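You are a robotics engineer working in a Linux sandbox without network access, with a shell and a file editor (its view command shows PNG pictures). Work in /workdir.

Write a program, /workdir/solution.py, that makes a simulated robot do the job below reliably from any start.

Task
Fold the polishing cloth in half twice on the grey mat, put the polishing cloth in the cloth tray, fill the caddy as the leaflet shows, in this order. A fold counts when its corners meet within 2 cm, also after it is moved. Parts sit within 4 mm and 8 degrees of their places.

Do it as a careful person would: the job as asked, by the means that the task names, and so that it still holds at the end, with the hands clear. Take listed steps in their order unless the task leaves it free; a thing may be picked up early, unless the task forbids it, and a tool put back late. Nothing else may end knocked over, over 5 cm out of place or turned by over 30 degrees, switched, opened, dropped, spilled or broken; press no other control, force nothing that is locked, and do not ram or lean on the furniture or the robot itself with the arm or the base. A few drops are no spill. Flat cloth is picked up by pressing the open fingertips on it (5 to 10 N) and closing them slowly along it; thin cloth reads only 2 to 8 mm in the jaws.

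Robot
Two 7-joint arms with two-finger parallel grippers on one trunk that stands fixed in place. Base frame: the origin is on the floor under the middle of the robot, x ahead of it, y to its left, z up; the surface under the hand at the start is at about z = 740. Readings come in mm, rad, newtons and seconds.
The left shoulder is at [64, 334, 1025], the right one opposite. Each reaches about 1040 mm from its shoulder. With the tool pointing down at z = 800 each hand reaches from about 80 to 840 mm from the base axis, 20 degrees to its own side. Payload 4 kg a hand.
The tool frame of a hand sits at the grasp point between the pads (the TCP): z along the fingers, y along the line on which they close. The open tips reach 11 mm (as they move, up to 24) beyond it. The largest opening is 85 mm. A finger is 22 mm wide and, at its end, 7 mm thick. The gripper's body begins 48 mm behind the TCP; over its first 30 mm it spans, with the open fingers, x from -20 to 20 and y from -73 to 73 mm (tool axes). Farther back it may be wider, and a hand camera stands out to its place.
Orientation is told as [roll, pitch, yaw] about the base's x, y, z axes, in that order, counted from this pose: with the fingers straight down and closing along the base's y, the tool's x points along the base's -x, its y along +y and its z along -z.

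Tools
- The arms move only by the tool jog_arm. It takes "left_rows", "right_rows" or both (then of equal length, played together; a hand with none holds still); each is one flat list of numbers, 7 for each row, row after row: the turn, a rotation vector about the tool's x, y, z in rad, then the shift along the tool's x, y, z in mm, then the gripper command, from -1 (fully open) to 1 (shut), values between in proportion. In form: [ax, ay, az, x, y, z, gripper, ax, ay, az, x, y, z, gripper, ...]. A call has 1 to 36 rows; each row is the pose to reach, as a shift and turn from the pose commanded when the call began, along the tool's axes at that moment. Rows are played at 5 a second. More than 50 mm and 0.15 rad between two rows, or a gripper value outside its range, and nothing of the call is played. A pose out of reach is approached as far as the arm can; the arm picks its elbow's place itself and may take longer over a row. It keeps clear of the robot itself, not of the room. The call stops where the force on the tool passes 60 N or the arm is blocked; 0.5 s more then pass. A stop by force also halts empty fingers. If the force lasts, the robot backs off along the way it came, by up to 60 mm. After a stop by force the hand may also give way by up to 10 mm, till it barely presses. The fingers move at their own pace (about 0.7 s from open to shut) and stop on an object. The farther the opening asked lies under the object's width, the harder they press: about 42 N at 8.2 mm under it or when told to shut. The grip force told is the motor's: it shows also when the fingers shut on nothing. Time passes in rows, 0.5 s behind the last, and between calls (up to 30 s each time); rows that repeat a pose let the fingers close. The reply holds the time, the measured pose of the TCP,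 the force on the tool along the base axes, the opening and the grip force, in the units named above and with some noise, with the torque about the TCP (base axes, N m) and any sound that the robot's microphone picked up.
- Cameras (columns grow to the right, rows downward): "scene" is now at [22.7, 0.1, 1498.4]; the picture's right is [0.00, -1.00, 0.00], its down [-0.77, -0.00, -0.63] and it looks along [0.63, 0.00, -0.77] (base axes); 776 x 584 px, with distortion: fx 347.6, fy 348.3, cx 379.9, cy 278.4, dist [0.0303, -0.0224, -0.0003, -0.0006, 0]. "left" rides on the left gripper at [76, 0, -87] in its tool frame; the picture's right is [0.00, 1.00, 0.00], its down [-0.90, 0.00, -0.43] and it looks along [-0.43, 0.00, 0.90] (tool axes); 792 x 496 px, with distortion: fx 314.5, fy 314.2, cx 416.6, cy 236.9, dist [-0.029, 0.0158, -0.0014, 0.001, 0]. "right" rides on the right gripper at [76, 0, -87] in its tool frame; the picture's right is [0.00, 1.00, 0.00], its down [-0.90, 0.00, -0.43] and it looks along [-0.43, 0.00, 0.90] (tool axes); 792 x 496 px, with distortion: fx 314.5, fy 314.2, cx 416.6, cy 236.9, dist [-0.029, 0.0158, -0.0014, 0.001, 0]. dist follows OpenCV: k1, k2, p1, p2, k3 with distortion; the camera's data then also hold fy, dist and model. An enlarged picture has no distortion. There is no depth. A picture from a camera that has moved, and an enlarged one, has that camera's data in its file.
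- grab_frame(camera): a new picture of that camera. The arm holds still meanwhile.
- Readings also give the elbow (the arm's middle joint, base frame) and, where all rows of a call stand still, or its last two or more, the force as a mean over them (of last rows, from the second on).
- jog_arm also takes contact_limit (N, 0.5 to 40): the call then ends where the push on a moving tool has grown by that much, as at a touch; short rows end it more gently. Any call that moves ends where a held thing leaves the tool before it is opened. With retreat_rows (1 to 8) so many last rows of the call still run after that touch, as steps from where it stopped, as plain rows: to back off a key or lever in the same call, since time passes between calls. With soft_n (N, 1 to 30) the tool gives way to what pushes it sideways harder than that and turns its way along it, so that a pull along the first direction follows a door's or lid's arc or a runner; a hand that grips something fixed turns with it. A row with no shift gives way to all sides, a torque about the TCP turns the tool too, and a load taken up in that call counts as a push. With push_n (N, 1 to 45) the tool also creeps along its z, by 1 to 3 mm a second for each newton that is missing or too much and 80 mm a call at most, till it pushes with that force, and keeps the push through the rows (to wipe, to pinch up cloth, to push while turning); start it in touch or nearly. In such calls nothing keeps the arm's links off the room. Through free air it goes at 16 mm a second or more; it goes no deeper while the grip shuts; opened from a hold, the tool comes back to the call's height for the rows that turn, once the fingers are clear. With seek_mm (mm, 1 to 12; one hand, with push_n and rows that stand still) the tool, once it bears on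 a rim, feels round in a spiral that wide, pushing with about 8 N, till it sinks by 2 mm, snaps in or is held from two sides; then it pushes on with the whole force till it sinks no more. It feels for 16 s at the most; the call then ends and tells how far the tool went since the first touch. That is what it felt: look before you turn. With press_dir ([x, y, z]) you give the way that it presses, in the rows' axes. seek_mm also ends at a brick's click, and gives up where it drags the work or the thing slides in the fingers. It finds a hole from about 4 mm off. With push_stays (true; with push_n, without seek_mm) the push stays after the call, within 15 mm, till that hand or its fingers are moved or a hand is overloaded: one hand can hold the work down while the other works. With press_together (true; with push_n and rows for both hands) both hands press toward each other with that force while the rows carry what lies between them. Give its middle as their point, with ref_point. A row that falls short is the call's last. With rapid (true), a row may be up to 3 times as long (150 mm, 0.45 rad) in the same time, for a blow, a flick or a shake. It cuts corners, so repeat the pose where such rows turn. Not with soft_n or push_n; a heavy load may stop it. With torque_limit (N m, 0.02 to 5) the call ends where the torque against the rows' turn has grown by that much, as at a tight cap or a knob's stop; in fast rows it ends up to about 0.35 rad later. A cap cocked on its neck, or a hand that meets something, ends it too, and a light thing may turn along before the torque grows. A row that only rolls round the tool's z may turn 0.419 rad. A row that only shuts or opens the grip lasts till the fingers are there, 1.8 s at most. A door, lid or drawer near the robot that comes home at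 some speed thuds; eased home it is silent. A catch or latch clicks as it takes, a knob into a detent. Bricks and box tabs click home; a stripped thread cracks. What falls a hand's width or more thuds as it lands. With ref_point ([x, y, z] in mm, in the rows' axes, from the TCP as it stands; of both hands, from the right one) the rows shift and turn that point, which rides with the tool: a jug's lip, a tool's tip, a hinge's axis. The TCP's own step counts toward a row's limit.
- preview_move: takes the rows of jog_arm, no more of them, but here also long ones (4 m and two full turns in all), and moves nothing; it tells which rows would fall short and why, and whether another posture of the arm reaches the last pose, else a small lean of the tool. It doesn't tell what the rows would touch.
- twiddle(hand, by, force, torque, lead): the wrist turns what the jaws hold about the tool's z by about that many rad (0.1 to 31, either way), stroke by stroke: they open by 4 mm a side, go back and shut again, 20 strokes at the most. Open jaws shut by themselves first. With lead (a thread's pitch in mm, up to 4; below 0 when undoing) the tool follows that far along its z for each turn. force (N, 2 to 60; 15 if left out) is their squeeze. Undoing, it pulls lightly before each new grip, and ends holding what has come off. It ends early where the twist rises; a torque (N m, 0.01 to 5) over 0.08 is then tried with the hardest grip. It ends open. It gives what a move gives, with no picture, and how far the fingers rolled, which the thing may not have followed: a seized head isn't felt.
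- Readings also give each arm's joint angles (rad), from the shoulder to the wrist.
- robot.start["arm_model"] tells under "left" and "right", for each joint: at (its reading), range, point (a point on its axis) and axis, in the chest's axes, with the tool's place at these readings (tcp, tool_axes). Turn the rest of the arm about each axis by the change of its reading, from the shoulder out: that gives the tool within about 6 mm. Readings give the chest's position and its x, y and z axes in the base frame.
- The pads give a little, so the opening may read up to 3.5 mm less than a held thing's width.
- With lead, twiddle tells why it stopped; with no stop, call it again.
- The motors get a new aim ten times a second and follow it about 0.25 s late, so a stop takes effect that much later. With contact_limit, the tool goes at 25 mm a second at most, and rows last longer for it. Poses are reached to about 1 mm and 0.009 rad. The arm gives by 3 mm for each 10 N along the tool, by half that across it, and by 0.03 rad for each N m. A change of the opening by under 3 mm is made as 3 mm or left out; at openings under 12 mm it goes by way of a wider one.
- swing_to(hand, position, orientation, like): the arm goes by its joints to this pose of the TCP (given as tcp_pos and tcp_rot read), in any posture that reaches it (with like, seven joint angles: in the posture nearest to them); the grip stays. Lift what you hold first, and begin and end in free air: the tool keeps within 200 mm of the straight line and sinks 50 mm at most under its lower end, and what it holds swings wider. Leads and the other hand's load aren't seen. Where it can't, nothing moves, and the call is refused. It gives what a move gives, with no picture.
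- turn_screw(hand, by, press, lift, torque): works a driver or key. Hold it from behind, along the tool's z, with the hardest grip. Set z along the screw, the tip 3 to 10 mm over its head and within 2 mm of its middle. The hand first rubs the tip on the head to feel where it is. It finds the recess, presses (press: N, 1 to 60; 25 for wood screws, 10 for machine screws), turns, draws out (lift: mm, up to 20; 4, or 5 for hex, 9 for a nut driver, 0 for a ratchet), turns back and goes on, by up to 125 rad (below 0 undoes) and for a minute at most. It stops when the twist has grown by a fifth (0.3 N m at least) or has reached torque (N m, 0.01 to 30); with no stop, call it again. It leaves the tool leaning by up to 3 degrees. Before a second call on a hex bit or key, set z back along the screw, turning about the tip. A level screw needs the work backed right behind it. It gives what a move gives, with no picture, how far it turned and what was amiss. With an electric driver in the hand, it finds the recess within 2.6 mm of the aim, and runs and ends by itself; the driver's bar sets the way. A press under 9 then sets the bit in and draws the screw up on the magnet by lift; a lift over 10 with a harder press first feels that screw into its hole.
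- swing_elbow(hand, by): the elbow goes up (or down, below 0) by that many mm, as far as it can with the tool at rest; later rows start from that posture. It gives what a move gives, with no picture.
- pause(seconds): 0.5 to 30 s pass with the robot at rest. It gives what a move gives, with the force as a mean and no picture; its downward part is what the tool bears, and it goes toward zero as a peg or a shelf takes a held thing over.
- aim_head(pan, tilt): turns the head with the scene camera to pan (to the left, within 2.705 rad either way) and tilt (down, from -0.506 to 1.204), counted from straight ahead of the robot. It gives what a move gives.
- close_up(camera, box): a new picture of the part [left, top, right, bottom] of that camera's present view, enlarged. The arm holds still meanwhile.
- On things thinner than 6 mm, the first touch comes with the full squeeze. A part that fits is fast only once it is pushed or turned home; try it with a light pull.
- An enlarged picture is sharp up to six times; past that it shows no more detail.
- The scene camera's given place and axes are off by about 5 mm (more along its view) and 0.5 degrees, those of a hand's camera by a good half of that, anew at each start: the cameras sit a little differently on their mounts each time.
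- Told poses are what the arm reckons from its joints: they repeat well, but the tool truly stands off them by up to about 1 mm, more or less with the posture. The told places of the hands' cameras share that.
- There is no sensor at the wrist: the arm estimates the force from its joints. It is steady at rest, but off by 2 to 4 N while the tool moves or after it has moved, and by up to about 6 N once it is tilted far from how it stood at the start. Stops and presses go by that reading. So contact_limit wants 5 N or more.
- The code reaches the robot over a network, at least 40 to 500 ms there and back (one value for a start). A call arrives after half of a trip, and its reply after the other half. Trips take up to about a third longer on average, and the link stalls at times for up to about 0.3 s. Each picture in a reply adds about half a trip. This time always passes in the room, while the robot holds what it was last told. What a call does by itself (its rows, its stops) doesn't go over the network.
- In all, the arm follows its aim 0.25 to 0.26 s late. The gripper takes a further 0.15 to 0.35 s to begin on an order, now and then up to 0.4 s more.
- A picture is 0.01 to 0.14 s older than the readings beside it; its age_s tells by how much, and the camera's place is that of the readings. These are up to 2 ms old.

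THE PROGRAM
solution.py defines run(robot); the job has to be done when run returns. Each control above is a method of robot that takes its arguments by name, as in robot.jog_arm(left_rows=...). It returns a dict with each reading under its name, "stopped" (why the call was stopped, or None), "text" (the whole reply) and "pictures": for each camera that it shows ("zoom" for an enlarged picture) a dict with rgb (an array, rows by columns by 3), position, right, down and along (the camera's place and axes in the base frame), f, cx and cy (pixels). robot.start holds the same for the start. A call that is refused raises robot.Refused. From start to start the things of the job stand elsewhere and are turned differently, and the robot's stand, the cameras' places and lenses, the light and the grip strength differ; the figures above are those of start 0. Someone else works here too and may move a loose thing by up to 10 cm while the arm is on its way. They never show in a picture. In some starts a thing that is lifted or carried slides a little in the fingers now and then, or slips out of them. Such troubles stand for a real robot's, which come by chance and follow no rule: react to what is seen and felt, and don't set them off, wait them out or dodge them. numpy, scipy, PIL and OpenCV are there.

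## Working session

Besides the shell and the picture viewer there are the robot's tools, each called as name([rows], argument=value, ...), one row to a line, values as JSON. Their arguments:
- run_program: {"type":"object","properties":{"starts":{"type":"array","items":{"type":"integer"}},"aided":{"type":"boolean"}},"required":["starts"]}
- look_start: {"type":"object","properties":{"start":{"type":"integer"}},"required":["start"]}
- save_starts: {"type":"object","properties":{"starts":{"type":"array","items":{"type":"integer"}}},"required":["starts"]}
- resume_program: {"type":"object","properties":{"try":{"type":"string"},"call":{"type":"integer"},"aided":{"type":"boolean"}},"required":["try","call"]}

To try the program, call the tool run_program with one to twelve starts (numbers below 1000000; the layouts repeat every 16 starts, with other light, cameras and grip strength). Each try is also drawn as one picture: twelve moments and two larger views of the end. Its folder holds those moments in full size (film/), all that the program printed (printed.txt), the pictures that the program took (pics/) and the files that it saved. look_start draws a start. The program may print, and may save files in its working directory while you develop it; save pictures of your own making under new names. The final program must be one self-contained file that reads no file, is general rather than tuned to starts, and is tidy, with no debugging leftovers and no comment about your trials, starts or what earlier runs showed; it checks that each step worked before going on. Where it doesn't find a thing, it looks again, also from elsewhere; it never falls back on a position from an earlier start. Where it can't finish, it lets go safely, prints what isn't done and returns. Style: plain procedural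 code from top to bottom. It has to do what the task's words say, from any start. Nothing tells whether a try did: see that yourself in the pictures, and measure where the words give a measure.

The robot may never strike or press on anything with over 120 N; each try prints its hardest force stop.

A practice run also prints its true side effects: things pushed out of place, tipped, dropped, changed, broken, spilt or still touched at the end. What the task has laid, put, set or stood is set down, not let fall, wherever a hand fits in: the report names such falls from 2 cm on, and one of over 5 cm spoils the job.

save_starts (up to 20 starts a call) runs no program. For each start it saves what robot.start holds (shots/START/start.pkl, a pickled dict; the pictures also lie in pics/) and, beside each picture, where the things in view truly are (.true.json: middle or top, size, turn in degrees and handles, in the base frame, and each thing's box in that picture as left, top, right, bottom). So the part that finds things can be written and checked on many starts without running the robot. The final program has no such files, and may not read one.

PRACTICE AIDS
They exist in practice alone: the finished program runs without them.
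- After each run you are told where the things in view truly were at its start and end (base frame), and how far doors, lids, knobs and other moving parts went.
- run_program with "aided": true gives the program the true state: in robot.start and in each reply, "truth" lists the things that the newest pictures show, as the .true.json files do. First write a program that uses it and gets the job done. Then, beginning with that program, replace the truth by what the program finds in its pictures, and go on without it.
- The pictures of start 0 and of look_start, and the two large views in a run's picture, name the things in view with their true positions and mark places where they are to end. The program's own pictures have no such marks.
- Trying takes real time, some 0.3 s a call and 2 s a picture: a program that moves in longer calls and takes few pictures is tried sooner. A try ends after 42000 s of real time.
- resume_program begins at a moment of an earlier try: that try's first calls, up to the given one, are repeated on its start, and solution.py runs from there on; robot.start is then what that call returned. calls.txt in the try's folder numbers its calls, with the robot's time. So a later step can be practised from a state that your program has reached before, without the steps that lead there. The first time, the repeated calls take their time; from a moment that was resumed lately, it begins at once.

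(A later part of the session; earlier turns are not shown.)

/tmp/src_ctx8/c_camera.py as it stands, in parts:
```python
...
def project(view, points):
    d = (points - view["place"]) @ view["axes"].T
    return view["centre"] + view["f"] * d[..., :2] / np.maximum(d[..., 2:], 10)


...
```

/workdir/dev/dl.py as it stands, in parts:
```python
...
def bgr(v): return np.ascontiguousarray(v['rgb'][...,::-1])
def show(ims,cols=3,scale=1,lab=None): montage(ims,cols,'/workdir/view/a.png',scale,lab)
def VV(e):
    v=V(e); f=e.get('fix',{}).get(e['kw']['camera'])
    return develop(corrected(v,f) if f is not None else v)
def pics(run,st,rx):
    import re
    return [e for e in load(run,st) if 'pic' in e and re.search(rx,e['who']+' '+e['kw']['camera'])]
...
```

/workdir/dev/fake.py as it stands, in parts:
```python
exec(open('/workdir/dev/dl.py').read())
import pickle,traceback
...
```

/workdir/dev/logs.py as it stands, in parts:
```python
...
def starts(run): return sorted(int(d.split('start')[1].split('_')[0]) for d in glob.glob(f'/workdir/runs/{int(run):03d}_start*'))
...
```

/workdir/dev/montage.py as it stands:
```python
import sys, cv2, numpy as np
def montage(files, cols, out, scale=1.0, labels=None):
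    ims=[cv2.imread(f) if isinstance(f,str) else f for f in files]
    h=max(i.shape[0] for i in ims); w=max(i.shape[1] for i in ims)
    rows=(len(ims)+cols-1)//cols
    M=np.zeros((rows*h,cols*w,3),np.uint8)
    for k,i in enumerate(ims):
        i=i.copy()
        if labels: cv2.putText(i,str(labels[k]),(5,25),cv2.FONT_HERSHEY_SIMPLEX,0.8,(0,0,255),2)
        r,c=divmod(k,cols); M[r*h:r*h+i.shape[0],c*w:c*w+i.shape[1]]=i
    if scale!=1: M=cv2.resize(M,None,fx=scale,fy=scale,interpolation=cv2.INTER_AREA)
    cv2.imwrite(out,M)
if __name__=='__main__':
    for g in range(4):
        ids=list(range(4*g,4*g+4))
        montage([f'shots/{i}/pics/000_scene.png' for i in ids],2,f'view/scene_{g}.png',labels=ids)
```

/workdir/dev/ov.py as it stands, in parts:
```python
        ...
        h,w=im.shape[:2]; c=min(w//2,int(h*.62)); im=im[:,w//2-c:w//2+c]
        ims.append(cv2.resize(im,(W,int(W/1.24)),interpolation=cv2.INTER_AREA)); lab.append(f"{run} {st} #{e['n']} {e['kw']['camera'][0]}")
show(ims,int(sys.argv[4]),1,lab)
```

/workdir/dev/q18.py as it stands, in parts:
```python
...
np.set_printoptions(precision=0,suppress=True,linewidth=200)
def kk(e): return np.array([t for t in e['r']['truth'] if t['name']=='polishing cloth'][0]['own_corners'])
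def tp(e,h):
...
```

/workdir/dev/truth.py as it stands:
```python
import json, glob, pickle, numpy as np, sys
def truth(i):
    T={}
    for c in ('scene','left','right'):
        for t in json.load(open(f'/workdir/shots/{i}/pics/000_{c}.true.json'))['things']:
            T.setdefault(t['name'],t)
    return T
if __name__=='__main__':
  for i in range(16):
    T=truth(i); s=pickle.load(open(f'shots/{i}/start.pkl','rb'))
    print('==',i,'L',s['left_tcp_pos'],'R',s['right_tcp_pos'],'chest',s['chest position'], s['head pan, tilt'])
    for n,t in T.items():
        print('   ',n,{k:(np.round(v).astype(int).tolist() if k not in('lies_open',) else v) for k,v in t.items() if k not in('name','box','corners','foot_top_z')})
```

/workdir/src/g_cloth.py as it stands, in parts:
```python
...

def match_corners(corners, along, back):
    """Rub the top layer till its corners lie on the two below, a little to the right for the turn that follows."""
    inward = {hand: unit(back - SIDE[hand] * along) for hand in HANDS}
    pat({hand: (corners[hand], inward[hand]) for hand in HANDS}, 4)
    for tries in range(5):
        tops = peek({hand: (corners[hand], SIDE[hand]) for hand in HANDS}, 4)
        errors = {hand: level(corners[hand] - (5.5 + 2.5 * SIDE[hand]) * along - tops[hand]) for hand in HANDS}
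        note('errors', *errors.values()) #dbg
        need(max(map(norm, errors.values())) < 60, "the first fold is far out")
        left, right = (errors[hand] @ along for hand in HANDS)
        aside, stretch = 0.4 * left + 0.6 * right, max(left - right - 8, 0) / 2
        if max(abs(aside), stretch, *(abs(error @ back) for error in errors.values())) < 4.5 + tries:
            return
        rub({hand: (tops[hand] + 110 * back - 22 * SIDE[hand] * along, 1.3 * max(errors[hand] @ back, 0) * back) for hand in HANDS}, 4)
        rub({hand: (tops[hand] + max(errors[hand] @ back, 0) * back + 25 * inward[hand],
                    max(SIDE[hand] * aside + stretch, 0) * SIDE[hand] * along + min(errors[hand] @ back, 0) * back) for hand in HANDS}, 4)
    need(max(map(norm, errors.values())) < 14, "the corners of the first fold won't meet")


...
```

run_program(starts=[1056,1057,1058,1060,1062,1064,1065,1066,1067,1069,1070,1071], aided=true)

```text
start 1056: the program ran to its end; ended at 275 s after 136 calls; force stops 0; side effects: none; picture: runs/026_start1056/film.png
truly, at the start (base frame, mm): polishing cloth middle [626.0, -17.0, 757.0], its own corners [[721.0, -24.0, 747.0], [672.0, -97.0, 741.0], [537.0, -4.0, 741.0], [664.0, 80.0, 741.0]], 26% lying open; grey mat top [748.0, -35.0, 740.0], turned -90.0 degrees; tray top [618.0, 300.0, 744.0], turned -90.0 degrees; four-hole caddy middle [623.0, -223.0, 754.0], turned 147.0 degrees; cleaner bottle middle [902.0, -445.0, 796.0], turned 73.0 degrees; dust blower middle [618.0, -462.0, 804.0], turned 132.0 degrees; swab tube middle [542.0, -399.0, 782.0], turned 159.0 degrees; lens brush middle [465.0, -322.0, 748.0], turned 77.0 degrees
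truly, at the end (base frame, mm): polishing cloth middle [614.0, 296.0, 750.0], its own corners [[562.0, 215.0, 754.0], [544.0, 218.0, 754.0], [538.0, 214.0, 745.0], [552.0, 223.0, 760.0]], 26% lying open; grey mat top [748.0, -35.0, 740.0], turned -90.0 degrees; tray top [618.0, 300.0, 744.0], turned -90.0 degrees; four-hole caddy middle [672.0, -264.0, 754.0], turned 147.0 degrees; cleaner bottle middle [902.0, -445.0, 796.0], turned 73.0 degrees; dust blower middle [618.0, -462.0, 804.0], turned 132.0 degrees; swab tube middle [542.0, -399.0, 782.0], turned 159.0 degrees; lens brush middle [465.0, -322.0, 748.0], turned 77.0 degrees; cloth tray middle [618.0, 300.0, 751.0], turned -90.0 degrees; scrap tray middle [688.0, 530.0, 754.0], turned -90.0 degrees; game controller middle [624.0, 735.0, 751.0], turned -90.0 degrees; controller faceplate middle [648.0, 735.0, 761.0], turned -90.0 degrees
spread 25.7

start 1057: the program ran to its end; ended at 282 s after 145 calls; force stops 0; side effects: none; picture: runs/026_start1057/film.png
truly, at the start (base frame, mm): polishing cloth middle [484.0, -39.0, 759.0], its own corners [[577.0, -45.0, 747.0], [541.0, -118.0, 747.0], [396.0, -44.0, 741.0], [453.0, 78.0, 741.0]], 27% lying open; grey mat top [648.0, -35.0, 740.0], turned -90.0 degrees; tray top [518.0, 300.0, 744.0], turned -90.0 degrees; four-hole caddy middle [572.0, -216.0, 754.0], turned -157.0 degrees; cleaner bottle middle [709.0, -330.0, 796.0], turned 71.0 degrees; dust blower middle [333.0, -321.0, 804.0], turned 40.0 degrees; swab tube middle [501.0, -363.0, 782.0], turned 31.0 degrees; lens brush middle [415.0, -286.0, 748.0], turned 94.0 degrees; caddy leaflet middle [819.0, -48.0, 873.0], turned -109.0 degrees; cloth tray middle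 [518.0, 300.0, 751.0], turned -90.0 degrees
truly, at the end (base frame, mm): polishing cloth middle [517.0, 296.0, 752.0], its own corners [[427.0, 233.0, 745.0], [442.0, 230.0, 757.0], [438.0, 236.0, 755.0], [450.0, 222.0, 746.0]], 25% lying open; grey mat top [648.0, -35.0, 740.0], turned -90.0 degrees; tray top [518.0, 300.0, 744.0], turned -90.0 degrees; four-hole caddy middle [572.0, -326.0, 754.0], turned -157.0 degrees; cleaner bottle middle [709.0, -330.0, 796.0], turned 71.0 degrees; dust blower middle [333.0, -321.0, 804.0], turned 40.0 degrees; swab tube middle [501.0, -363.0, 782.0], turned 31.0 degrees; lens brush middle [415.0, -286.0, 748.0], turned 94.0 degrees; cloth tray middle [518.0, 300.0, 751.0], turned -90.0 degrees; scrap tray middle [588.0, 530.0, 754.0], turned -90.0 degrees; game controller middle [524.0, 735.0, 751.0], turned -90.0 degrees
spread 25.5

start 1058: the program ran to its end; ended at 306 s after 146 calls; force stops 0; side effects: none; picture: runs/026_start1058/film.png
truly, at the start (base frame, mm): polishing cloth middle [443.0, 14.0, 758.0], its own corners [[539.0, 14.0, 746.0], [496.0, -63.0, 741.0], [356.0, 20.0, 741.0], [477.0, 101.0, 745.0]], 26% lying open; grey mat top [648.0, -35.0, 740.0], turned -90.0 degrees; tray top [518.0, 300.0, 744.0], turned -90.0 degrees; four-hole caddy middle [623.0, -372.0, 754.0], turned -38.0 degrees; cleaner bottle middle [471.0, -281.0, 796.0], turned 3.0 degrees; dust blower middle [493.0, -416.0, 804.0], turned 100.0 degrees; swab tube middle [567.0, -108.0, 782.0], turned -90.0 degrees; lens brush middle [423.0, -219.0, 748.0], turned 91.0 degrees; cloth tray middle [518.0, 300.0, 751.0], turned -90.0 degrees
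truly, at the end (base frame, mm): polishing cloth middle [467.0, -100.0, 745.0], its own corners [[401.0, -170.0, 748.0], [391.0, -179.0, 749.0], [387.0, -178.0, 741.0], [443.0, -77.0, 748.0]], 27% lying open; grey mat top [648.0, -35.0, 740.0], turned -90.0 degrees; tray top [518.0, 300.0, 744.0], turned -90.0 degrees; four-hole caddy middle [623.0, -372.0, 754.0], turned -38.0 degrees; cleaner bottle middle [506.0, -313.0, 796.0], turned 3.0 degrees; dust blower middle [493.0, -416.0, 804.0], turned 100.0 degrees; swab tube middle [346.0, -293.0, 782.0], turned -89.0 degrees; lens brush middle [404.0, -233.0, 748.0], turned 0.0 degrees; cloth tray middle [518.0, 300.0, 751.0], turned -90.0 degrees; scrap tray middle [588.0, 530.0, 754.0], turned -90.0 degrees
gave up cloth the second fold is far out

start 1060: the program ran to its end; ended at 335 s after 151 calls; force stops 0; side effects: none; picture: runs/026_start1060/film.png
truly, at the start (base frame, mm): polishing cloth middle [616.0, -192.0, 761.0], its own corners [[698.0, -164.0, 752.0], [664.0, -240.0, 741.0], [502.0, -212.0, 741.0], [618.0, -86.0, 741.0]], 24% lying open; grey mat top [798.0, -135.0, 740.0], turned -90.0 degrees; tray top [668.0, 200.0, 744.0], turned -90.0 degrees; four-hole caddy middle [624.0, -451.0, 754.0], turned 1.0 degrees; cleaner bottle middle [797.0, -432.0, 796.0], turned -145.0 degrees; dust blower middle [705.0, -439.0, 804.0], turned -94.0 degrees; swab tube middle [510.0, -555.0, 782.0], turned -35.0 degrees; lens brush middle [530.0, -341.0, 748.0], turned 62.0 degrees
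truly, at the end (base frame, mm): polishing cloth middle [658.0, 193.0, 751.0], its own corners [[594.0, 118.0, 752.0], [576.0, 130.0, 754.0], [571.0, 125.0, 745.0], [584.0, 128.0, 757.0]], 25% lying open; grey mat top [798.0, -135.0, 740.0], turned -90.0 degrees; tray top [668.0, 200.0, 744.0], turned -90.0 degrees; four-hole caddy middle [624.0, -451.0, 754.0], turned 1.0 degrees; cleaner bottle middle [797.0, -432.0, 796.0], turned -145.0 degrees; dust blower middle [705.0, -439.0, 804.0], turned -94.0 degrees; swab tube middle [510.0, -555.0, 782.0], turned -35.0 degrees; lens brush middle [512.0, -377.0, 748.0], turned 90.0 degrees; cloth tray middle [668.0, 200.0, 751.0], turned -90.0 degrees; scrap tray middle [738.0, 430.0, 754.0], turned -90.0 degrees; new thumb stick middle [695.0, 612.0, 766.0], turned -90.0 degrees; game controller middle [674.0, 635.0, 751.0], turned -90.0 degrees; controller faceplate middle [698.0, 635.0, 761.0], turned -90.0 degrees; new thumb stick middle [695.0, 658.0, 766.0], turned -90.0 degrees
spread 25.0

start 1062: the program ran to its end; ended at 272 s after 121 calls; force stops 0; side effects: none; picture: runs/026_start1062/film.png
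truly, at the start (base frame, mm): polishing cloth middle [527.0, -50.0, 759.0], its own corners [[617.0, -13.0, 744.0], [589.0, -94.0, 741.0], [423.0, -75.0, 741.0], [511.0, 58.0, 742.0]], 27% lying open; grey mat top [648.0, -35.0, 740.0], turned -90.0 degrees; tray top [518.0, 300.0, 744.0], turned -90.0 degrees; four-hole caddy middle [543.0, -305.0, 754.0], turned -98.0 degrees; cleaner bottle middle [731.0, -423.0, 796.0], turned 19.0 degrees; dust blower middle [376.0, -82.0, 804.0], turned -70.0 degrees; swab tube middle [631.0, -100.0, 782.0], turned -140.0 degrees; lens brush middle [364.0, -304.0, 748.0], turned 113.0 degrees; cloth tray middle [518.0, 300.0, 751.0], turned -90.0 degrees; caddy leaflet middle [838.0, -124.0, 873.0], turned -102.0 degrees
truly, at the end (base frame, mm): polishing cloth middle [548.0, -37.0, 744.0], its own corners [[614.0, 117.0, 754.0], [625.0, -110.0, 748.0], [410.0, -157.0, 746.0], [402.0, 75.0, 741.0]], 71% lying open; grey mat top [648.0, -35.0, 740.0], turned -90.0 degrees; tray top [518.0, 300.0, 744.0], turned -90.0 degrees; four-hole caddy middle [543.0, -305.0, 754.0], turned -98.0 degrees; cleaner bottle middle [731.0, -423.0, 796.0], turned 19.0 degrees; dust blower middle [462.0, -411.0, 804.0], turned -130.0 degrees; swab tube middle [683.0, -372.0, 782.0], turned -139.0 degrees; lens brush middle [364.0, -304.0, 748.0], turned 113.0 degrees; cloth tray middle [518.0, 300.0, 751.0], turned -90.0 degrees; caddy leaflet middle [838.0, -124.0, 873.0], turned -102.0 degrees; scrap tray middle [588.0, 530.0, 754.0], turned -90.0 degrees
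gave up cloth the cloth won't lie flat

start 1064: the program ran to its end; ended at 337 s after 164 calls; force stops 0; side effects: none; picture: runs/026_start1064/film.png
truly, at the start (base frame, mm): polishing cloth middle [412.0, -35.0, 760.0], its own corners [[500.0, -40.0, 747.0], [452.0, -116.0, 741.0], [325.0, -32.0, 741.0], [425.0, 73.0, 741.0]], 24% lying open; grey mat top [598.0, -85.0, 740.0], turned -90.0 degrees; tray top [468.0, 250.0, 744.0], turned -90.0 degrees; four-hole caddy middle [412.0, -268.0, 754.0], turned 171.0 degrees; cleaner bottle middle [476.0, -525.0, 796.0], turned -143.0 degrees; dust blower middle [633.0, -353.0, 804.0], turned -52.0 degrees; swab tube middle [603.0, -209.0, 782.0], turned 22.0 degrees; lens brush middle [318.0, -409.0, 748.0], turned 84.0 degrees; cloth tray middle [468.0, 250.0, 751.0], turned -90.0 degrees; caddy leaflet middle [789.0, -287.0, 873.0], turned -89.0 degrees
truly, at the end (base frame, mm): polishing cloth middle [474.0, 234.0, 750.0], its own corners [[410.0, 158.0, 760.0], [407.0, 159.0, 755.0], [399.0, 158.0, 745.0], [404.0, 169.0, 766.0]], 24% lying open; grey mat top [598.0, -85.0, 740.0], turned -90.0 degrees; tray top [468.0, 250.0, 744.0], turned -90.0 degrees; four-hole caddy middle [413.0, -380.0, 754.0], turned 172.0 degrees; cleaner bottle middle [476.0, -525.0, 796.0], turned -143.0 degrees; dust blower middle [614.0, -364.0, 804.0], turned -52.0 degrees; swab tube middle [515.0, -344.0, 782.0], turned 22.0 degrees; lens brush middle [318.0, -409.0, 748.0], turned 84.0 degrees; cloth tray middle [468.0, 250.0, 751.0], turned -90.0 degrees; scrap tray middle [538.0, 480.0, 754.0], turned -90.0 degrees; controller faceplate middle [498.0, 685.0, 761.0], turned -90.0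 degrees; game controller middle [474.0, 685.0, 751.0], turned -90.0 degrees; caddy leaflet middle [789.0, -287.0, 873.0], turned -89.0 degrees
spread 24.2

start 1065: the program ran to its end; ended at 105 s after 53 calls; force stops 0; side effects: none; picture: runs/026_start1065/film.png
truly, at the start (base frame, mm): polishing cloth middle [455.0, 22.0, 759.0], its own corners [[541.0, 63.0, 747.0], [518.0, -21.0, 741.0], [366.0, -10.0, 741.0], [432.0, 128.0, 745.0]], 27% lying open; grey mat top [648.0, -35.0, 740.0], turned -90.0 degrees; tray top [518.0, 300.0, 744.0], turned -90.0 degrees; four-hole caddy middle [509.0, -289.0, 754.0], turned 20.0 degrees; cleaner bottle middle [670.0, -252.0, 796.0], turned 63.0 degrees; dust blower middle [672.0, -358.0, 804.0], turned -29.0 degrees; swab tube middle [361.0, -166.0, 782.0], turned 105.0 degrees; lens brush middle [385.0, -339.0, 748.0], turned 96.0 degrees; cloth tray middle [518.0, 300.0, 751.0], turned -90.0 degrees
truly, at the end (base frame, mm): polishing cloth middle [455.0, 22.0, 759.0], its own corners [[541.0, 63.0, 747.0], [518.0, -21.0, 741.0], [366.0, -10.0, 741.0], [432.0, 128.0, 745.0]], 27% lying open; grey mat top [648.0, -35.0, 740.0], turned -90.0 degrees; tray top [518.0, 300.0, 744.0], turned -90.0 degrees; four-hole caddy middle [509.0, -289.0, 754.0], turned 20.0 degrees; cleaner bottle middle [604.0, -312.0, 796.0], turned 63.0 degrees; dust blower middle [672.0, -358.0, 804.0], turned -29.0 degrees; swab tube middle [442.0, -332.0, 782.0], turned 104.0 degrees; lens brush middle [385.0, -339.0, 748.0], turned 96.0 degrees; cloth tray middle [518.0, 300.0, 751.0], turned -90.0 degrees; caddy leaflet middle [835.0, -119.0, 873.0], turned -94.0 degrees; scrap tray middle [588.0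, 530.0, 754.0], turned -90.0 degrees
gave up cloth the hand met something on its way to the caddy

start 1066: the program ran to its end; ended at 270 s after 136 calls; force stops 0; side effects: none; picture: runs/026_start1066/film.png
truly, at the start (base frame, mm): polishing cloth middle [512.0, 8.0, 758.0], its own corners [[602.0, 45.0, 748.0], [571.0, -37.0, 741.0], [412.0, -29.0, 741.0], [503.0, 107.0, 745.0]], 27% lying open; grey mat top [698.0, -35.0, 740.0], turned -90.0 degrees; tray top [568.0, 300.0, 744.0], turned -90.0 degrees; four-hole caddy middle [621.0, -320.0, 754.0], turned -100.0 degrees; cleaner bottle middle [534.0, -412.0, 796.0], turned 64.0 degrees; dust blower middle [741.0, -466.0, 804.0], turned -146.0 degrees; swab tube middle [559.0, -151.0, 782.0], turned 5.0 degrees; lens brush middle [467.0, -383.0, 748.0], turned 84.0 degrees
truly, at the end (base frame, mm): polishing cloth middle [566.0, 280.0, 751.0], its own corners [[502.0, 204.0, 755.0], [500.0, 203.0, 753.0], [498.0, 195.0, 746.0], [500.0, 211.0, 758.0]], 25% lying open; grey mat top [698.0, -35.0, 740.0], turned -90.0 degrees; tray top [568.0, 300.0, 744.0], turned -90.0 degrees; four-hole caddy middle [621.0, -320.0, 754.0], turned -100.0 degrees; cleaner bottle middle [534.0, -412.0, 796.0], turned 64.0 degrees; dust blower middle [741.0, -466.0, 804.0], turned -146.0 degrees; swab tube middle [394.0, -295.0, 782.0], turned 5.0 degrees; lens brush middle [467.0, -383.0, 748.0], turned 84.0 degrees; cloth tray middle [568.0, 300.0, 751.0], turned -90.0 degrees; scrap tray middle [638.0, 530.0, 754.0], turned -90.0 degrees; game controller middle [574.0, 735.0, 751.0], turned -90.0 degrees
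spread 20.1

start 1067: the program ran to its end; ended at 235 s after 118 calls; force stops 0; side effects: none; picture: runs/026_start1067/film.png
truly, at the start (base frame, mm): polishing cloth middle [580.0, -143.0, 759.0], its own corners [[667.0, -138.0, 748.0], [622.0, -205.0, 741.0], [493.0, -136.0, 741.0], [590.0, -27.0, 741.0]], 23% lying open; grey mat top [748.0, -85.0, 740.0], turned -90.0 degrees; tray top [618.0, 250.0, 744.0], turned -90.0 degrees; four-hole caddy middle [676.0, -361.0, 754.0], turned 83.0 degrees; cleaner bottle middle [447.0, -476.0, 796.0], turned 16.0 degrees; dust blower middle [660.0, -467.0, 804.0], turned 33.0 degrees; swab tube middle [569.0, -499.0, 782.0], turned -175.0 degrees; lens brush middle [504.0, -390.0, 748.0], turned 84.0 degrees; cloth tray middle [618.0, 250.0, 751.0], turned -90.0 degrees
truly, at the end (base frame, mm): polishing cloth middle [621.0, 227.0, 751.0], its own corners [[570.0, 142.0, 758.0], [567.0, 140.0, 757.0], [562.0, 139.0, 751.0], [565.0, 151.0, 758.0]], 25% lying open; grey mat top [748.0, -85.0, 740.0], turned -90.0 degrees; tray top [618.0, 250.0, 744.0], turned -90.0 degrees; four-hole caddy middle [676.0, -361.0, 754.0], turned 83.0 degrees; cleaner bottle middle [447.0, -476.0, 796.0], turned 16.0 degrees; dust blower middle [660.0, -467.0, 804.0], turned 33.0 degrees; swab tube middle [569.0, -499.0, 782.0], turned -175.0 degrees; lens brush middle [504.0, -390.0, 748.0], turned 84.0 degrees; cloth tray middle [618.0, 250.0, 751.0], turned -90.0 degrees; scrap tray middle [688.0, 480.0, 754.0], turned -90.0 degrees; game controller middle [624.0, 685.0, 751.0], turned -90.0 degrees; controller faceplate middle [648.0, 685.0, 761.0], turned -90.0 degrees
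spread 14.2

start 1069: the program ran to its end; ended at 271 s after 145 calls; force stops 0; side effects: none; picture: runs/026_start1069/film.png
truly, at the start (base frame, mm): polishing cloth middle [519.0, -161.0, 759.0], its own corners [[606.0, -150.0, 752.0], [581.0, -222.0, 742.0], [439.0, -176.0, 741.0], [517.0, -57.0, 742.0]], 24% lying open; grey mat top [698.0, -135.0, 740.0], turned -90.0 degrees; tray top [568.0, 200.0, 744.0], turned -90.0 degrees; four-hole caddy middle [618.0, -433.0, 754.0], turned -78.0 degrees; cleaner bottle middle [652.0, -546.0, 796.0], turned 134.0 degrees; dust blower middle [486.0, -547.0, 804.0], turned -171.0 degrees; swab tube middle [551.0, -285.0, 782.0], turned -48.0 degrees; lens brush middle [405.0, -412.0, 748.0], turned 71.0 degrees; cloth tray middle [568.0, 200.0, 751.0], turned -90.0 degrees
truly, at the end (base frame, mm): polishing cloth middle [570.0, 194.0, 749.0], its own corners [[494.0, 112.0, 751.0], [495.0, 133.0, 747.0], [496.0, 131.0, 745.0], [496.0, 128.0, 765.0]], 27% lying open; grey mat top [698.0, -135.0, 740.0], turned -90.0 degrees; tray top [568.0, 200.0, 744.0], turned -90.0 degrees; four-hole caddy middle [618.0, -433.0, 754.0], turned -78.0 degrees; cleaner bottle middle [652.0, -546.0, 796.0], turned 134.0 degrees; dust blower middle [486.0, -547.0, 804.0], turned -171.0 degrees; swab tube middle [473.0, -394.0, 782.0], turned -48.0 degrees; lens brush middle [405.0, -412.0, 748.0], turned 71.0 degrees; cloth tray middle [568.0, 200.0, 751.0], turned -90.0 degrees; scrap tray middle [638.0, 430.0, 754.0], turned -90.0 degrees; game controller middle [574.0, 635.0, 751.0], turned -90.0 degrees; controller faceplate middle [598.0, 635.0, 761.0], turned -90.0 degrees
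spread 21.4

start 1070: the program ran to its end; ended at 310 s after 137 calls; force stops 0; side effects: none; picture: runs/026_start1070/film.png
truly, at the start (base frame, mm): polishing cloth middle [563.0, -33.0, 759.0], its own corners [[649.0, -15.0, 743.0], [618.0, -108.0, 742.0], [484.0, -33.0, 741.0], [527.0, 87.0, 741.0]], 28% lying open; grey mat top [698.0, -85.0, 740.0], turned -90.0 degrees; tray top [568.0, 250.0, 744.0], turned -90.0 degrees; four-hole caddy middle [666.0, -343.0, 754.0], turned 112.0 degrees; cleaner bottle middle [579.0, -508.0, 796.0], turned 113.0 degrees; dust blower middle [503.0, -362.0, 804.0], turned 32.0 degrees; swab tube middle [458.0, -501.0, 782.0], turned 83.0 degrees; lens brush middle [427.0, -301.0, 748.0], turned 107.0 degrees; cloth tray middle [568.0, 250.0, 751.0], turned -90.0 degrees
truly, at the end (base frame, mm): polishing cloth middle [564.0, 250.0, 752.0], its own corners [[490.0, 186.0, 756.0], [483.0, 185.0, 752.0], [478.0, 191.0, 745.0], [487.0, 192.0, 759.0]], 25% lying open; grey mat top [698.0, -85.0, 740.0], turned -90.0 degrees; tray top [568.0, 250.0, 744.0], turned -90.0 degrees; four-hole caddy middle [666.0, -343.0, 754.0], turned 112.0 degrees; cleaner bottle middle [579.0, -508.0, 796.0], turned 113.0 degrees; dust blower middle [503.0, -362.0, 804.0], turned 32.0 degrees; swab tube middle [458.0, -501.0, 782.0], turned 83.0 degrees; lens brush middle [416.0, -324.0, 748.0], turned 90.0 degrees; cloth tray middle [568.0, 250.0, 751.0], turned -90.0 degrees; scrap tray middle [638.0, 480.0, 754.0], turned -90.0 degrees; game controller middle [574.0, 685.0, 751.0], turned -90.0 degrees; controller faceplate middle [598.0, 685.0, 761.0], turned -90.0 degrees
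spread 17.0

start 1071: the program ran to its end; ended at 438 s after 191 calls; force stops 0; side effects: none; picture: runs/026_start1071/film.png
truly, at the start (base frame, mm): polishing cloth middle [548.0, -61.0, 758.0], its own corners [[627.0, -19.0, 746.0], [628.0, -106.0, 741.0], [474.0, -89.0, 741.0], [516.0, 40.0, 743.0]], 24% lying open; grey mat top [698.0, -35.0, 740.0], turned -90.0 degrees; tray top [568.0, 300.0, 744.0], turned -90.0 degrees; four-hole caddy middle [602.0, -316.0, 754.0], turned -89.0 degrees; cleaner bottle middle [510.0, -247.0, 796.0], turned -87.0 degrees; dust blower middle [711.0, -158.0, 804.0], turned -52.0 degrees; swab tube middle [657.0, -406.0, 782.0], turned 143.0 degrees; lens brush middle [438.0, -262.0, 748.0], turned 96.0 degrees; cloth tray middle [568.0, 300.0, 751.0], turned -90.0 degrees; caddy leaflet middle [880.0, -69.0, 873.0], turned -93.0 degrees
truly, at the end (base frame, mm): polishing cloth middle [563.0, 265.0, 750.0], its own corners [[500.0, 188.0, 769.0], [498.0, 191.0, 749.0], [496.0, 196.0, 745.0], [503.0, 209.0, 776.0]], 25% lying open; grey mat top [698.0, -35.0, 740.0], turned -90.0 degrees; tray top [568.0, 300.0, 744.0], turned -90.0 degrees; four-hole caddy middle [602.0, -316.0, 754.0], turned -89.0 degrees; cleaner bottle middle [394.0, -372.0, 796.0], turned -87.0 degrees; dust blower middle [552.0, -431.0, 804.0], turned -97.0 degrees; swab tube middle [657.0, -406.0, 782.0], turned 143.0 degrees; lens brush middle [429.0, -232.0, 748.0], turned 0.0 degrees; cloth tray middle [568.0, 300.0, 751.0], turned -90.0 degrees; scrap tray middle [638.0, 530.0, 754.0], turned -90.0 degrees; game controller middle [574.0, 735.0, 751.0], turned -90.0 degrees; controller faceplate middle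 [598.0, 735.0, 761.0], turned -90.0 degrees
spread 34.3
```

```bash
cd /workdir; for s in 1056 1057 1058 1060 1064; do echo == $s; grep -E '^(K|rub|FAILED|W 2|W 3|tray \[)' runs/026_start$s/out.txt | uniq | cut -c1-130 | sed 's/^K peek/K/'; done
```

```text
== 1056
tray [634,306,-0] 0.98
tray [617,300,0] 0.97
tray [633,307,-0] 0.98
tray [619,299,0] 0.95
tray [619,300,0] 0.95
K flat [[263,166,50],[263,-115,60],[5,-160,1],[-25,151,1]]
K [[-30,137,2],[13,-167,6],[-1,-160,1],[-18,152,1]] 16.00 321
rub left [81,126,2] [7,1,-0]
rub left [-6,122,2] [-0.53,5.58,0] right [29,-147,6] [-9,-1,0]
K [[-27,143,2],[4,-166,8],[-4,-159,1],[-18,152,1]] 17.00 319
W 2 3.10
W 2 3.60
K [[17,-160,8],[4,-159,8],[-5,-157,1],[22,-128,19]] 36.00 44
rub right [38,-108,19] [-19,-31,0]
K [[17,-169,8],[4,-159,9],[-5,-157,1],[8,-163,16]] 22.00 26
tray [619,302,0] 0.92
W 3 11.50
tray [86,238,0] [166,325,0]
K [[112,242,15],[92,242,13],[85,237,5],[106,256,17]] 41.00 31
rub left [123,274,17] [-10,-16,0]
K [[109,238,14],[91,241,14],[85,237,5],[99,246,20]] 37.00 26
K end [[109,238,14],[91,241,14],[85,237,5],[99,246,20]] 37.00
== 1057
tray [520,307,0] 0.96
tray [516,302,0] 0.97
tray [521,309,-0] 0.96
tray [516,302,0] 0.96
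tray [516,301,0] 0.96
K flat [[260,-135,65],[263,155,53],[-14,153,3],[28,-157,1]]
K [[31,-166,1],[-8,128,3],[-16,151,3],[33,-158,1]] 24.00 320
rub left [12,113,3] [-8,12,0] right [46,-146,1] [-3.91,-0.55,0]
K [[27,-166,5],[-10,136,2],[-17,151,3],[33,-158,2]] 18.00 320
rub left [10,121,2] [-6,8,0]
K [[18,-160,3],[-19,145,1],[-17,151,2],[33,-158,2]] 16.00 313
rub right [124,-123,3] [10,1,-0]
K [[21,-161,3],[-19,145,1],[-17,151,2],[36,-158,2]] 16.00 314
W 2 4.80
W 2 5.60
K [[9,-152,1],[22,-151,13],[21,-144,10],[36,-159,2]] 24.00 28
rub right [39,-123,10] [2,-12,0]
K [[9,-153,1],[22,-153,12],[21,-151,12],[36,-159,2]] 25.00 28
tray [516,303,0] 0.94
W 3 6.00
tray [30,256,0] [121,324,0]
K [[32,254,6],[48,253,20],[42,263,12],[55,243,6]] 44.00 25
rub left [62,281,12] [0,-13,0]
K [[32,254,5],[47,251,17],[43,257,15],[55,243,6]] 42.00 26
K end [[32,254,5],[47,251,17],[43,257,15],[55,243,6]] 42.00
== 1058
tray [532,307,0] 0.99
tray [517,301,-0] 0.97
tray [532,307,-0] 1.00
tray [519,301,0] 0.96
tray [519,302,0] 0.96
tray [519,301,0] 0.96
tray [519,302,0] 0.96
K flat [[262,178,62],[264,-119,59],[1,-159,2],[-21,156,1]]
K [[-33,138,8],[9,-168,6],[-6,-159,1],[-11,157,1]] 16.00 326
rub left [78,124,8] [14,1,-0]
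rub left [-3,122,8] [-1,9,0] right [25,-149,6] [-9,-1,0]
K [[-20,151,5],[-2,-161,8],[-7,-158,1],[-11,157,1]] 16.00 318
W 2 12.50
W 2 11.50
K [[6,-150,8],[-4,-159,9],[-8,-158,1],[48,-57,8]] 27.00 116
FAILED fold_all the second fold is far out
K lost [[6,-150,8],[-4,-159,9],[-8,-158,1],[48,-57,8]] 27.00
== 1060
tray [671,197,0] 0.98
tray [666,199,0] 0.97
tray [672,197,0] 0.97
tray [668,199,0] 0.97
tray [667,199,0] 0.97
K flat [[258,141,67],[261,-144,60],[-5,-159,8],[-8,150,1]]
K [[-15,142,3],[2,-166,5],[-8,-159,2],[-6,151,1]] 15.00 317
rub left [95,123,3] [4.67,0.12,-0]
rub right [19,-148,5] [-5.45,-0.14,0]
K [[-15,142,3],[-5,-167,8],[-10,-160,1],[-6,151,1]] 13.00 318
W 2 3.30
W 2 3.90
K [[20,-184,1],[-6,-163,10],[-10,-160,1],[5,-177,17]] 23.00 38
rub right [19,-59,17] [-0,18,0]
rub right [21,-144,17] [-8,-0,0]
K [[9,-172,6],[-6,-163,10],[-10,-160,1],[-13,-162,16]] 24.00 26
rub right [104,-141,16] [11,0,0]
K [[9,-172,6],[-7,-163,10],[-10,-160,1],[-1,-169,15]] 22.00 23
tray [668,200,0] 0.93
W 3 4.80
tray [68,248,0] [165,324,0]
K [[94,243,13],[74,254,14],[69,249,5],[92,257,17]] 40.00 27
rub left [109,275,17] [-13,-8,0]
K [[92,242,12],[74,254,14],[69,249,5],[82,252,17]] 39.00 25
K end [[92,242,12],[74,254,14],[69,249,5],[82,252,17]] 39.00
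== 1064
tray [469,253,-0] 0.97
tray [468,250,0] 0.96
tray [467,253,0] 0.97
tray [469,249,0] 0.96
tray [469,251,0] 0.96
tray [469,250,0] 0.96
K flat [[262,159,51],[261,-124,57],[-2,-159,1],[-15,155,1]]
K [[-13,144,1],[5,-153,5],[-11,-158,1],[-4,155,1]] 16.00 313
rub left [6,128,1] [-3.8,-0.18,0] right [22,-134,5] [-7,-5,0]
K [[-17,144,1],[-2,-157,5],[-12,-158,1],[-4,155,1]] 17.00 313
W 2 12.40
W 2 10.00
K [[9,-141,13],[-3,-156,10],[-11,-158,1],[15,-130,23]] 27.00 44
rub right [32,-111,23] [-17,-29,0]
K [[-7,-164,15],[-8,-170,10],[-17,-168,1],[-9,-160,25]] 25.00 27
tray [469,252,0] 0.94
W 3 3.20
tray [30,231,0] [100,324,0]
K [[44,243,19],[38,232,14],[30,230,5],[40,260,24]] 38.00 37
rub left [58,278,24] [-3,-25,0]
K [[41,230,20],[38,231,15],[30,230,5],[35,241,26]] 34.00 24
K end [[41,230,20],[38,231,15],[30,230,5],[35,241,26]] 34.00
```

```bash
cd /workdir; for s in 1066 1067 1069 1070 1071; do echo == $s; grep -E '^(K|rub|FAILED|W 2|W 3)' runs/026_start$s/out.txt | uniq | cut -c1-130 | sed 's/^K peek/K/'; done
```

```text
== 1066
K flat [[262,145,62],[263,-139,62],[2,-168,2],[-15,143,1]]
K [[-12,143,4],[1,-153,6],[-0,-168,1],[-13,144,1]] 12.00 312
rub left [6,127,4] [-5.83,-0.34,0] right [17,-134,6] [-1,-14,0]
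K [[-17,141,4],[-0,-164,11],[-0,-168,1],[-14,144,1]] 11.00 312
rub right [16,-145,11] [0.4,-6.79,-0]
K [[-21,136,4],[1,-170,11],[-0,-172,1],[-14,144,1]] 16.00 316
W 2 11.70
W 2 4.80
K [[4,-169,10],[-3,-173,7],[-0,-172,1],[6,-165,11]] 19.00 14
rub right [22,-146,11] [-5.64,-2.61,0]
K [[-0,-170,11],[-3,-173,8],[-0,-172,1],[-5,-168,14]] 19.00 14
W 3 10.30
K [[101,237,15],[98,225,13],[95,217,7],[102,249,14]] 40.00 33
rub left [119,267,14] [-4,-23,0]
K [[99,226,15],[97,225,13],[95,217,6],[97,233,18]] 39.00 20
K end [[99,226,15],[97,225,13],[95,217,6],[97,233,18]] 39.00
== 1067
K flat [[263,132,53],[261,-140,58],[2,-166,8],[-14,142,1]]
K [[-15,134,2],[11,-172,5],[1,-167,1],[-15,142,1]] 12.00 315
rub right [28,-153,5] [-9,-1,0]
K [[-15,134,2],[1,-172,8],[-2,-168,1],[-15,142,1]] 9.00 314
W 2 7.10
W 2 4.30
K [[7,-171,12],[0,-173,8],[-2,-168,1],[7,-164,14]] 22.00 16
rub right [24,-145,14] [-5.12,-3.65,0]
K [[4,-172,11],[0,-173,8],[-2,-168,1],[1,-166,14]] 22.00 13
W 3 9.20
K [[119,228,21],[115,219,18],[110,211,17],[117,242,15]] 43.00 32
rub left [135,260,15] [-2,-23,0]
K [[119,214,18],[116,212,17],[111,211,11],[114,223,18]] 36.00 14
K end [[119,214,18],[116,212,17],[111,211,11],[114,223,18]] 36.00
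== 1069
K flat [[261,166,50],[262,-124,61],[4,-160,1],[-17,155,1]]
K [[-19,148,3],[3,-147,6],[-2,-160,1],[-7,155,1]] 16.00 315
rub right [19,-128,6] [-1,-12,0]
K [[-27,141,1],[2,-161,11],[-2,-160,1],[-7,154,1]] 16.00 315
rub left [84,127,1] [11,1,-0]
K [[-18,146,2],[4,-158,12],[-2,-160,1],[-6,155,1]] 17.00 315
W 2 11.30
W 2 7.70
K [[10,-181,11],[1,-157,9],[-2,-160,1],[26,-159,22]] 22.00 35
rub right [42,-138,22] [-23,-2,0]
K [[-0,-182,6],[-1,-159,3],[-2,-160,1],[7,-158,25]] 25.00 31
W 3 10.30
K [[99,240,17],[96,259,10],[94,252,5],[109,266,30]] 30.00 32
rub left [126,284,30] [-13,-16,0]
K [[92,233,11],[93,254,7],[94,252,5],[94,249,25]] 25.00 21
K end [[92,233,11],[93,254,7],[94,252,5],[94,249,25]] 25.00
== 1070
K flat [[263,142,49],[263,-140,61],[5,-155,1],[-6,151,1]]
K [[-5,141,3],[19,-162,4],[6,-155,1],[-7,151,1]] 11.00 314
rub left [14,124,3] [-0.76,3.83,0] right [36,-144,4] [-11,-0,0]
K [[-7,144,3],[8,-163,8],[-1,-154,1],[-7,151,1]] 9.00 314
W 2 6.40
W 2 7.20
K [[9,-151,13],[3,-157,7],[-1,-154,1],[8,-131,22]] 30.00 32
rub right [25,-113,22] [0,-24,0]
K [[11,-160,14],[4,-158,8],[-1,-154,1],[7,-151,16]] 23.00 19
W 3 6.00
K [[86,259,17],[78,258,11],[73,263,5],[86,269,17]] 45.00 19
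rub left [104,286,17] [-7,-9,0]
K [[85,258,16],[78,257,12],[73,263,5],[82,264,19]] 43.00 17
K end [[85,258,16],[78,257,12],[73,263,5],[82,264,19]] 43.00
== 1071
K flat [[261,160,51],[256,-118,49],[0,-159,7],[-23,154,1]]
K [[-23,147,2],[-1,-150,3],[-5,-160,1],[-16,154,1]] 16.00 314
rub right [16,-130,3] [1,-10,-0]
K [[-25,145,2],[-3,-163,3],[-5,-162,1],[-16,154,1]] 16.00 317
W 2 11.20
W 2 4.00
K [[10,-159,15],[-6,-156,6],[-5,-162,3],[39,-129,34]] 34.00 63
rub right [55,-109,34] [-38,-32,0]
K [[-13,-180,2],[-8,-158,2],[-5,-162,1],[-5,-162,28]] 28.00 33
W 3 10.80
K [[105,212,24],[95,222,9],[93,219,6],[118,254,32]] 34.00 50
rub left [136,272,32] [-20,-36,0]
K [[97,212,24],[93,220,8],[93,219,6],[91,233,33]] 33.00 30
rub left [209,252,33] [8,0,0]
rub left [115,251,33] [0,-15,0]
K [[97,211,26],[95,215,9],[93,219,5],[101,231,38]] 38.00 36
rub left [119,249,38] [-3,-13,0]
K [[97,211,28],[95,215,9],[93,219,5],[101,231,37]] 37.00 35
rub left [119,249,37] [-3,-13,0]
K end [[97,211,29],[95,214,9],[93,219,5],[100,232,36]] 36.00
```

```bash
cd /workdir; cat > dev/q20.py <<'E'
exec(open('/workdir/dev/dl.py').read())
# q20 RUN STARTS|all cols W 'expr on list P2 (right peeks) P3 (tray peeks) P1 (fold-1 peeks)'
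import re
ims=[];lab=[]; W=int(sys.argv[4])
for st in (starts(sys.argv[1]) if sys.argv[2]=='all' else map(int,sys.argv[2].split(','))):
    P1=pics(sys.argv[1],st,'match_corners'); P2=pics(sys.argv[1],st,'match_top.* right'); P3=pics(sys.argv[1],st,'match_top.* left'); END=pics(sys.argv[1],st,'^snap')
    for e in eval(sys.argv[5]):
        v=VV(e); im=bgr(v).copy()
        for T in [t for t in e['r'].get('truth',[]) if t['name']=='polishing cloth']:
            for i,k in enumerate(np.array(T['own_corners'])):
                p=project(v,k).astype(int); cv2.circle(im,tuple(map(int,p)),5,(0,0,255),1); cv2.putText(im,str(i),(int(p[0])+6,int(p[1])+18),0,.7,(0,0,255),2)
        h,w=im.shape[:2]; c=min(w//2,int(h*.62)); im=im[:,w//2-c:w//2+c]
        ims.append(cv2.resize(im,(W,int(W/1.24)),interpolation=cv2.INTER_AREA)); lab.append(f"{st} #{e['n']} {e['kw']['camera'][0]}")
show(ims,int(sys.argv[3]),1,lab)
E
python3 dev/q20.py 026 1056,1057,1060,1064,1066 5 380 'P2[:1]+P2[-1:]+P3[:1]+P3[-1:]+END'
```

```text
(no output)
```

View /workdir/view/a.png

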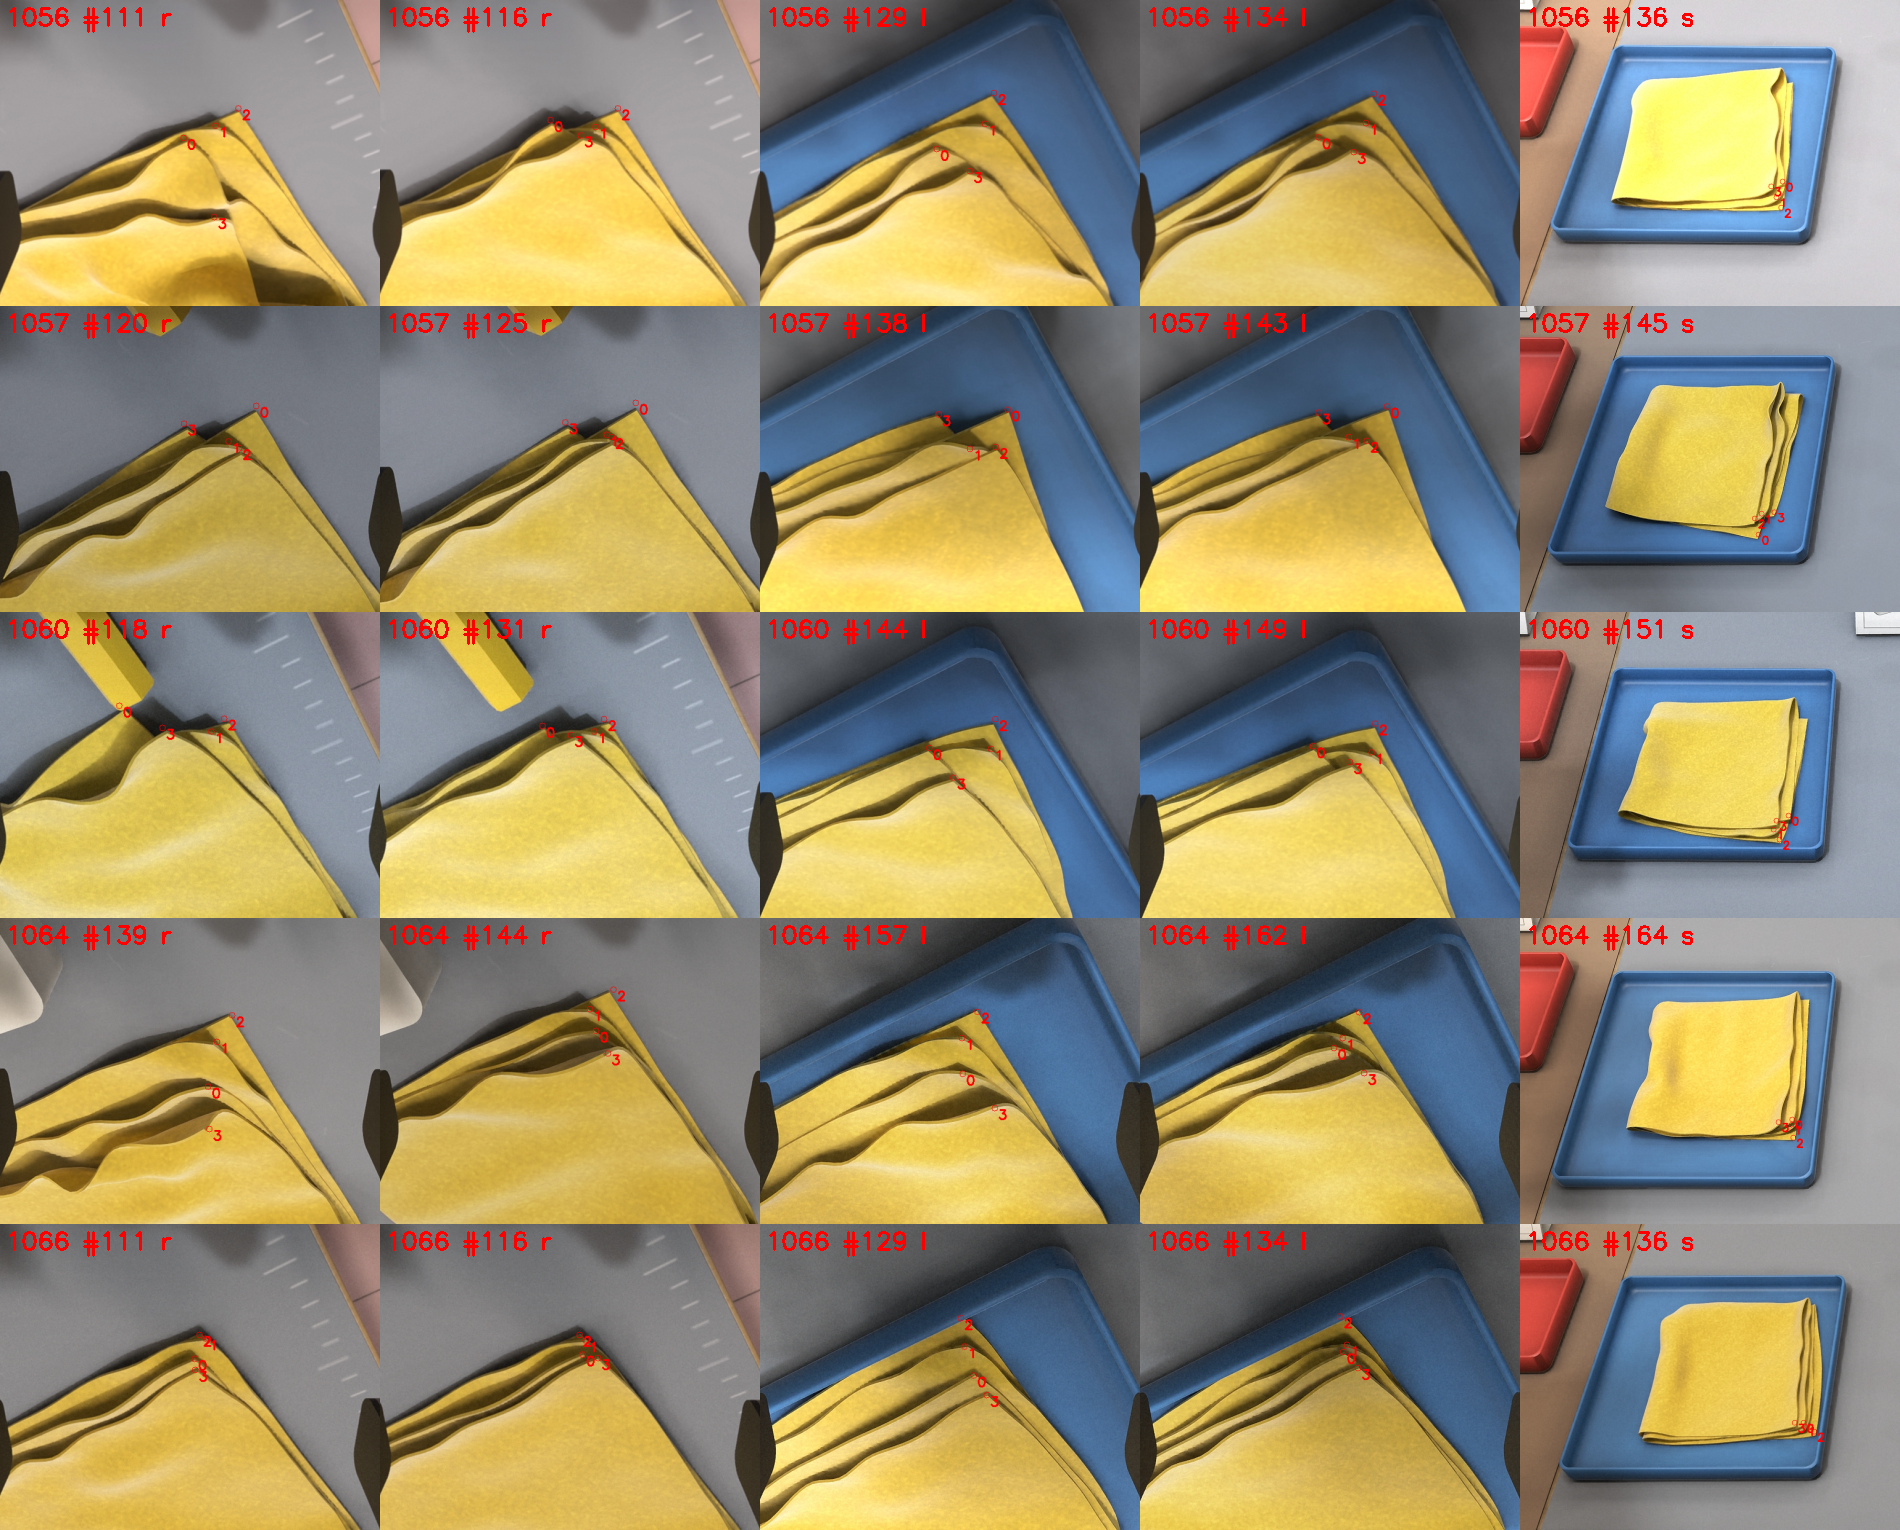

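```bash
cd /workdir; python3 dev/q20.py 026 1058,1069,1070,1071 5 380 '(P1[-2:]+P2[:1]+P2[-1:]+END)'
```

```text
(no output)
```

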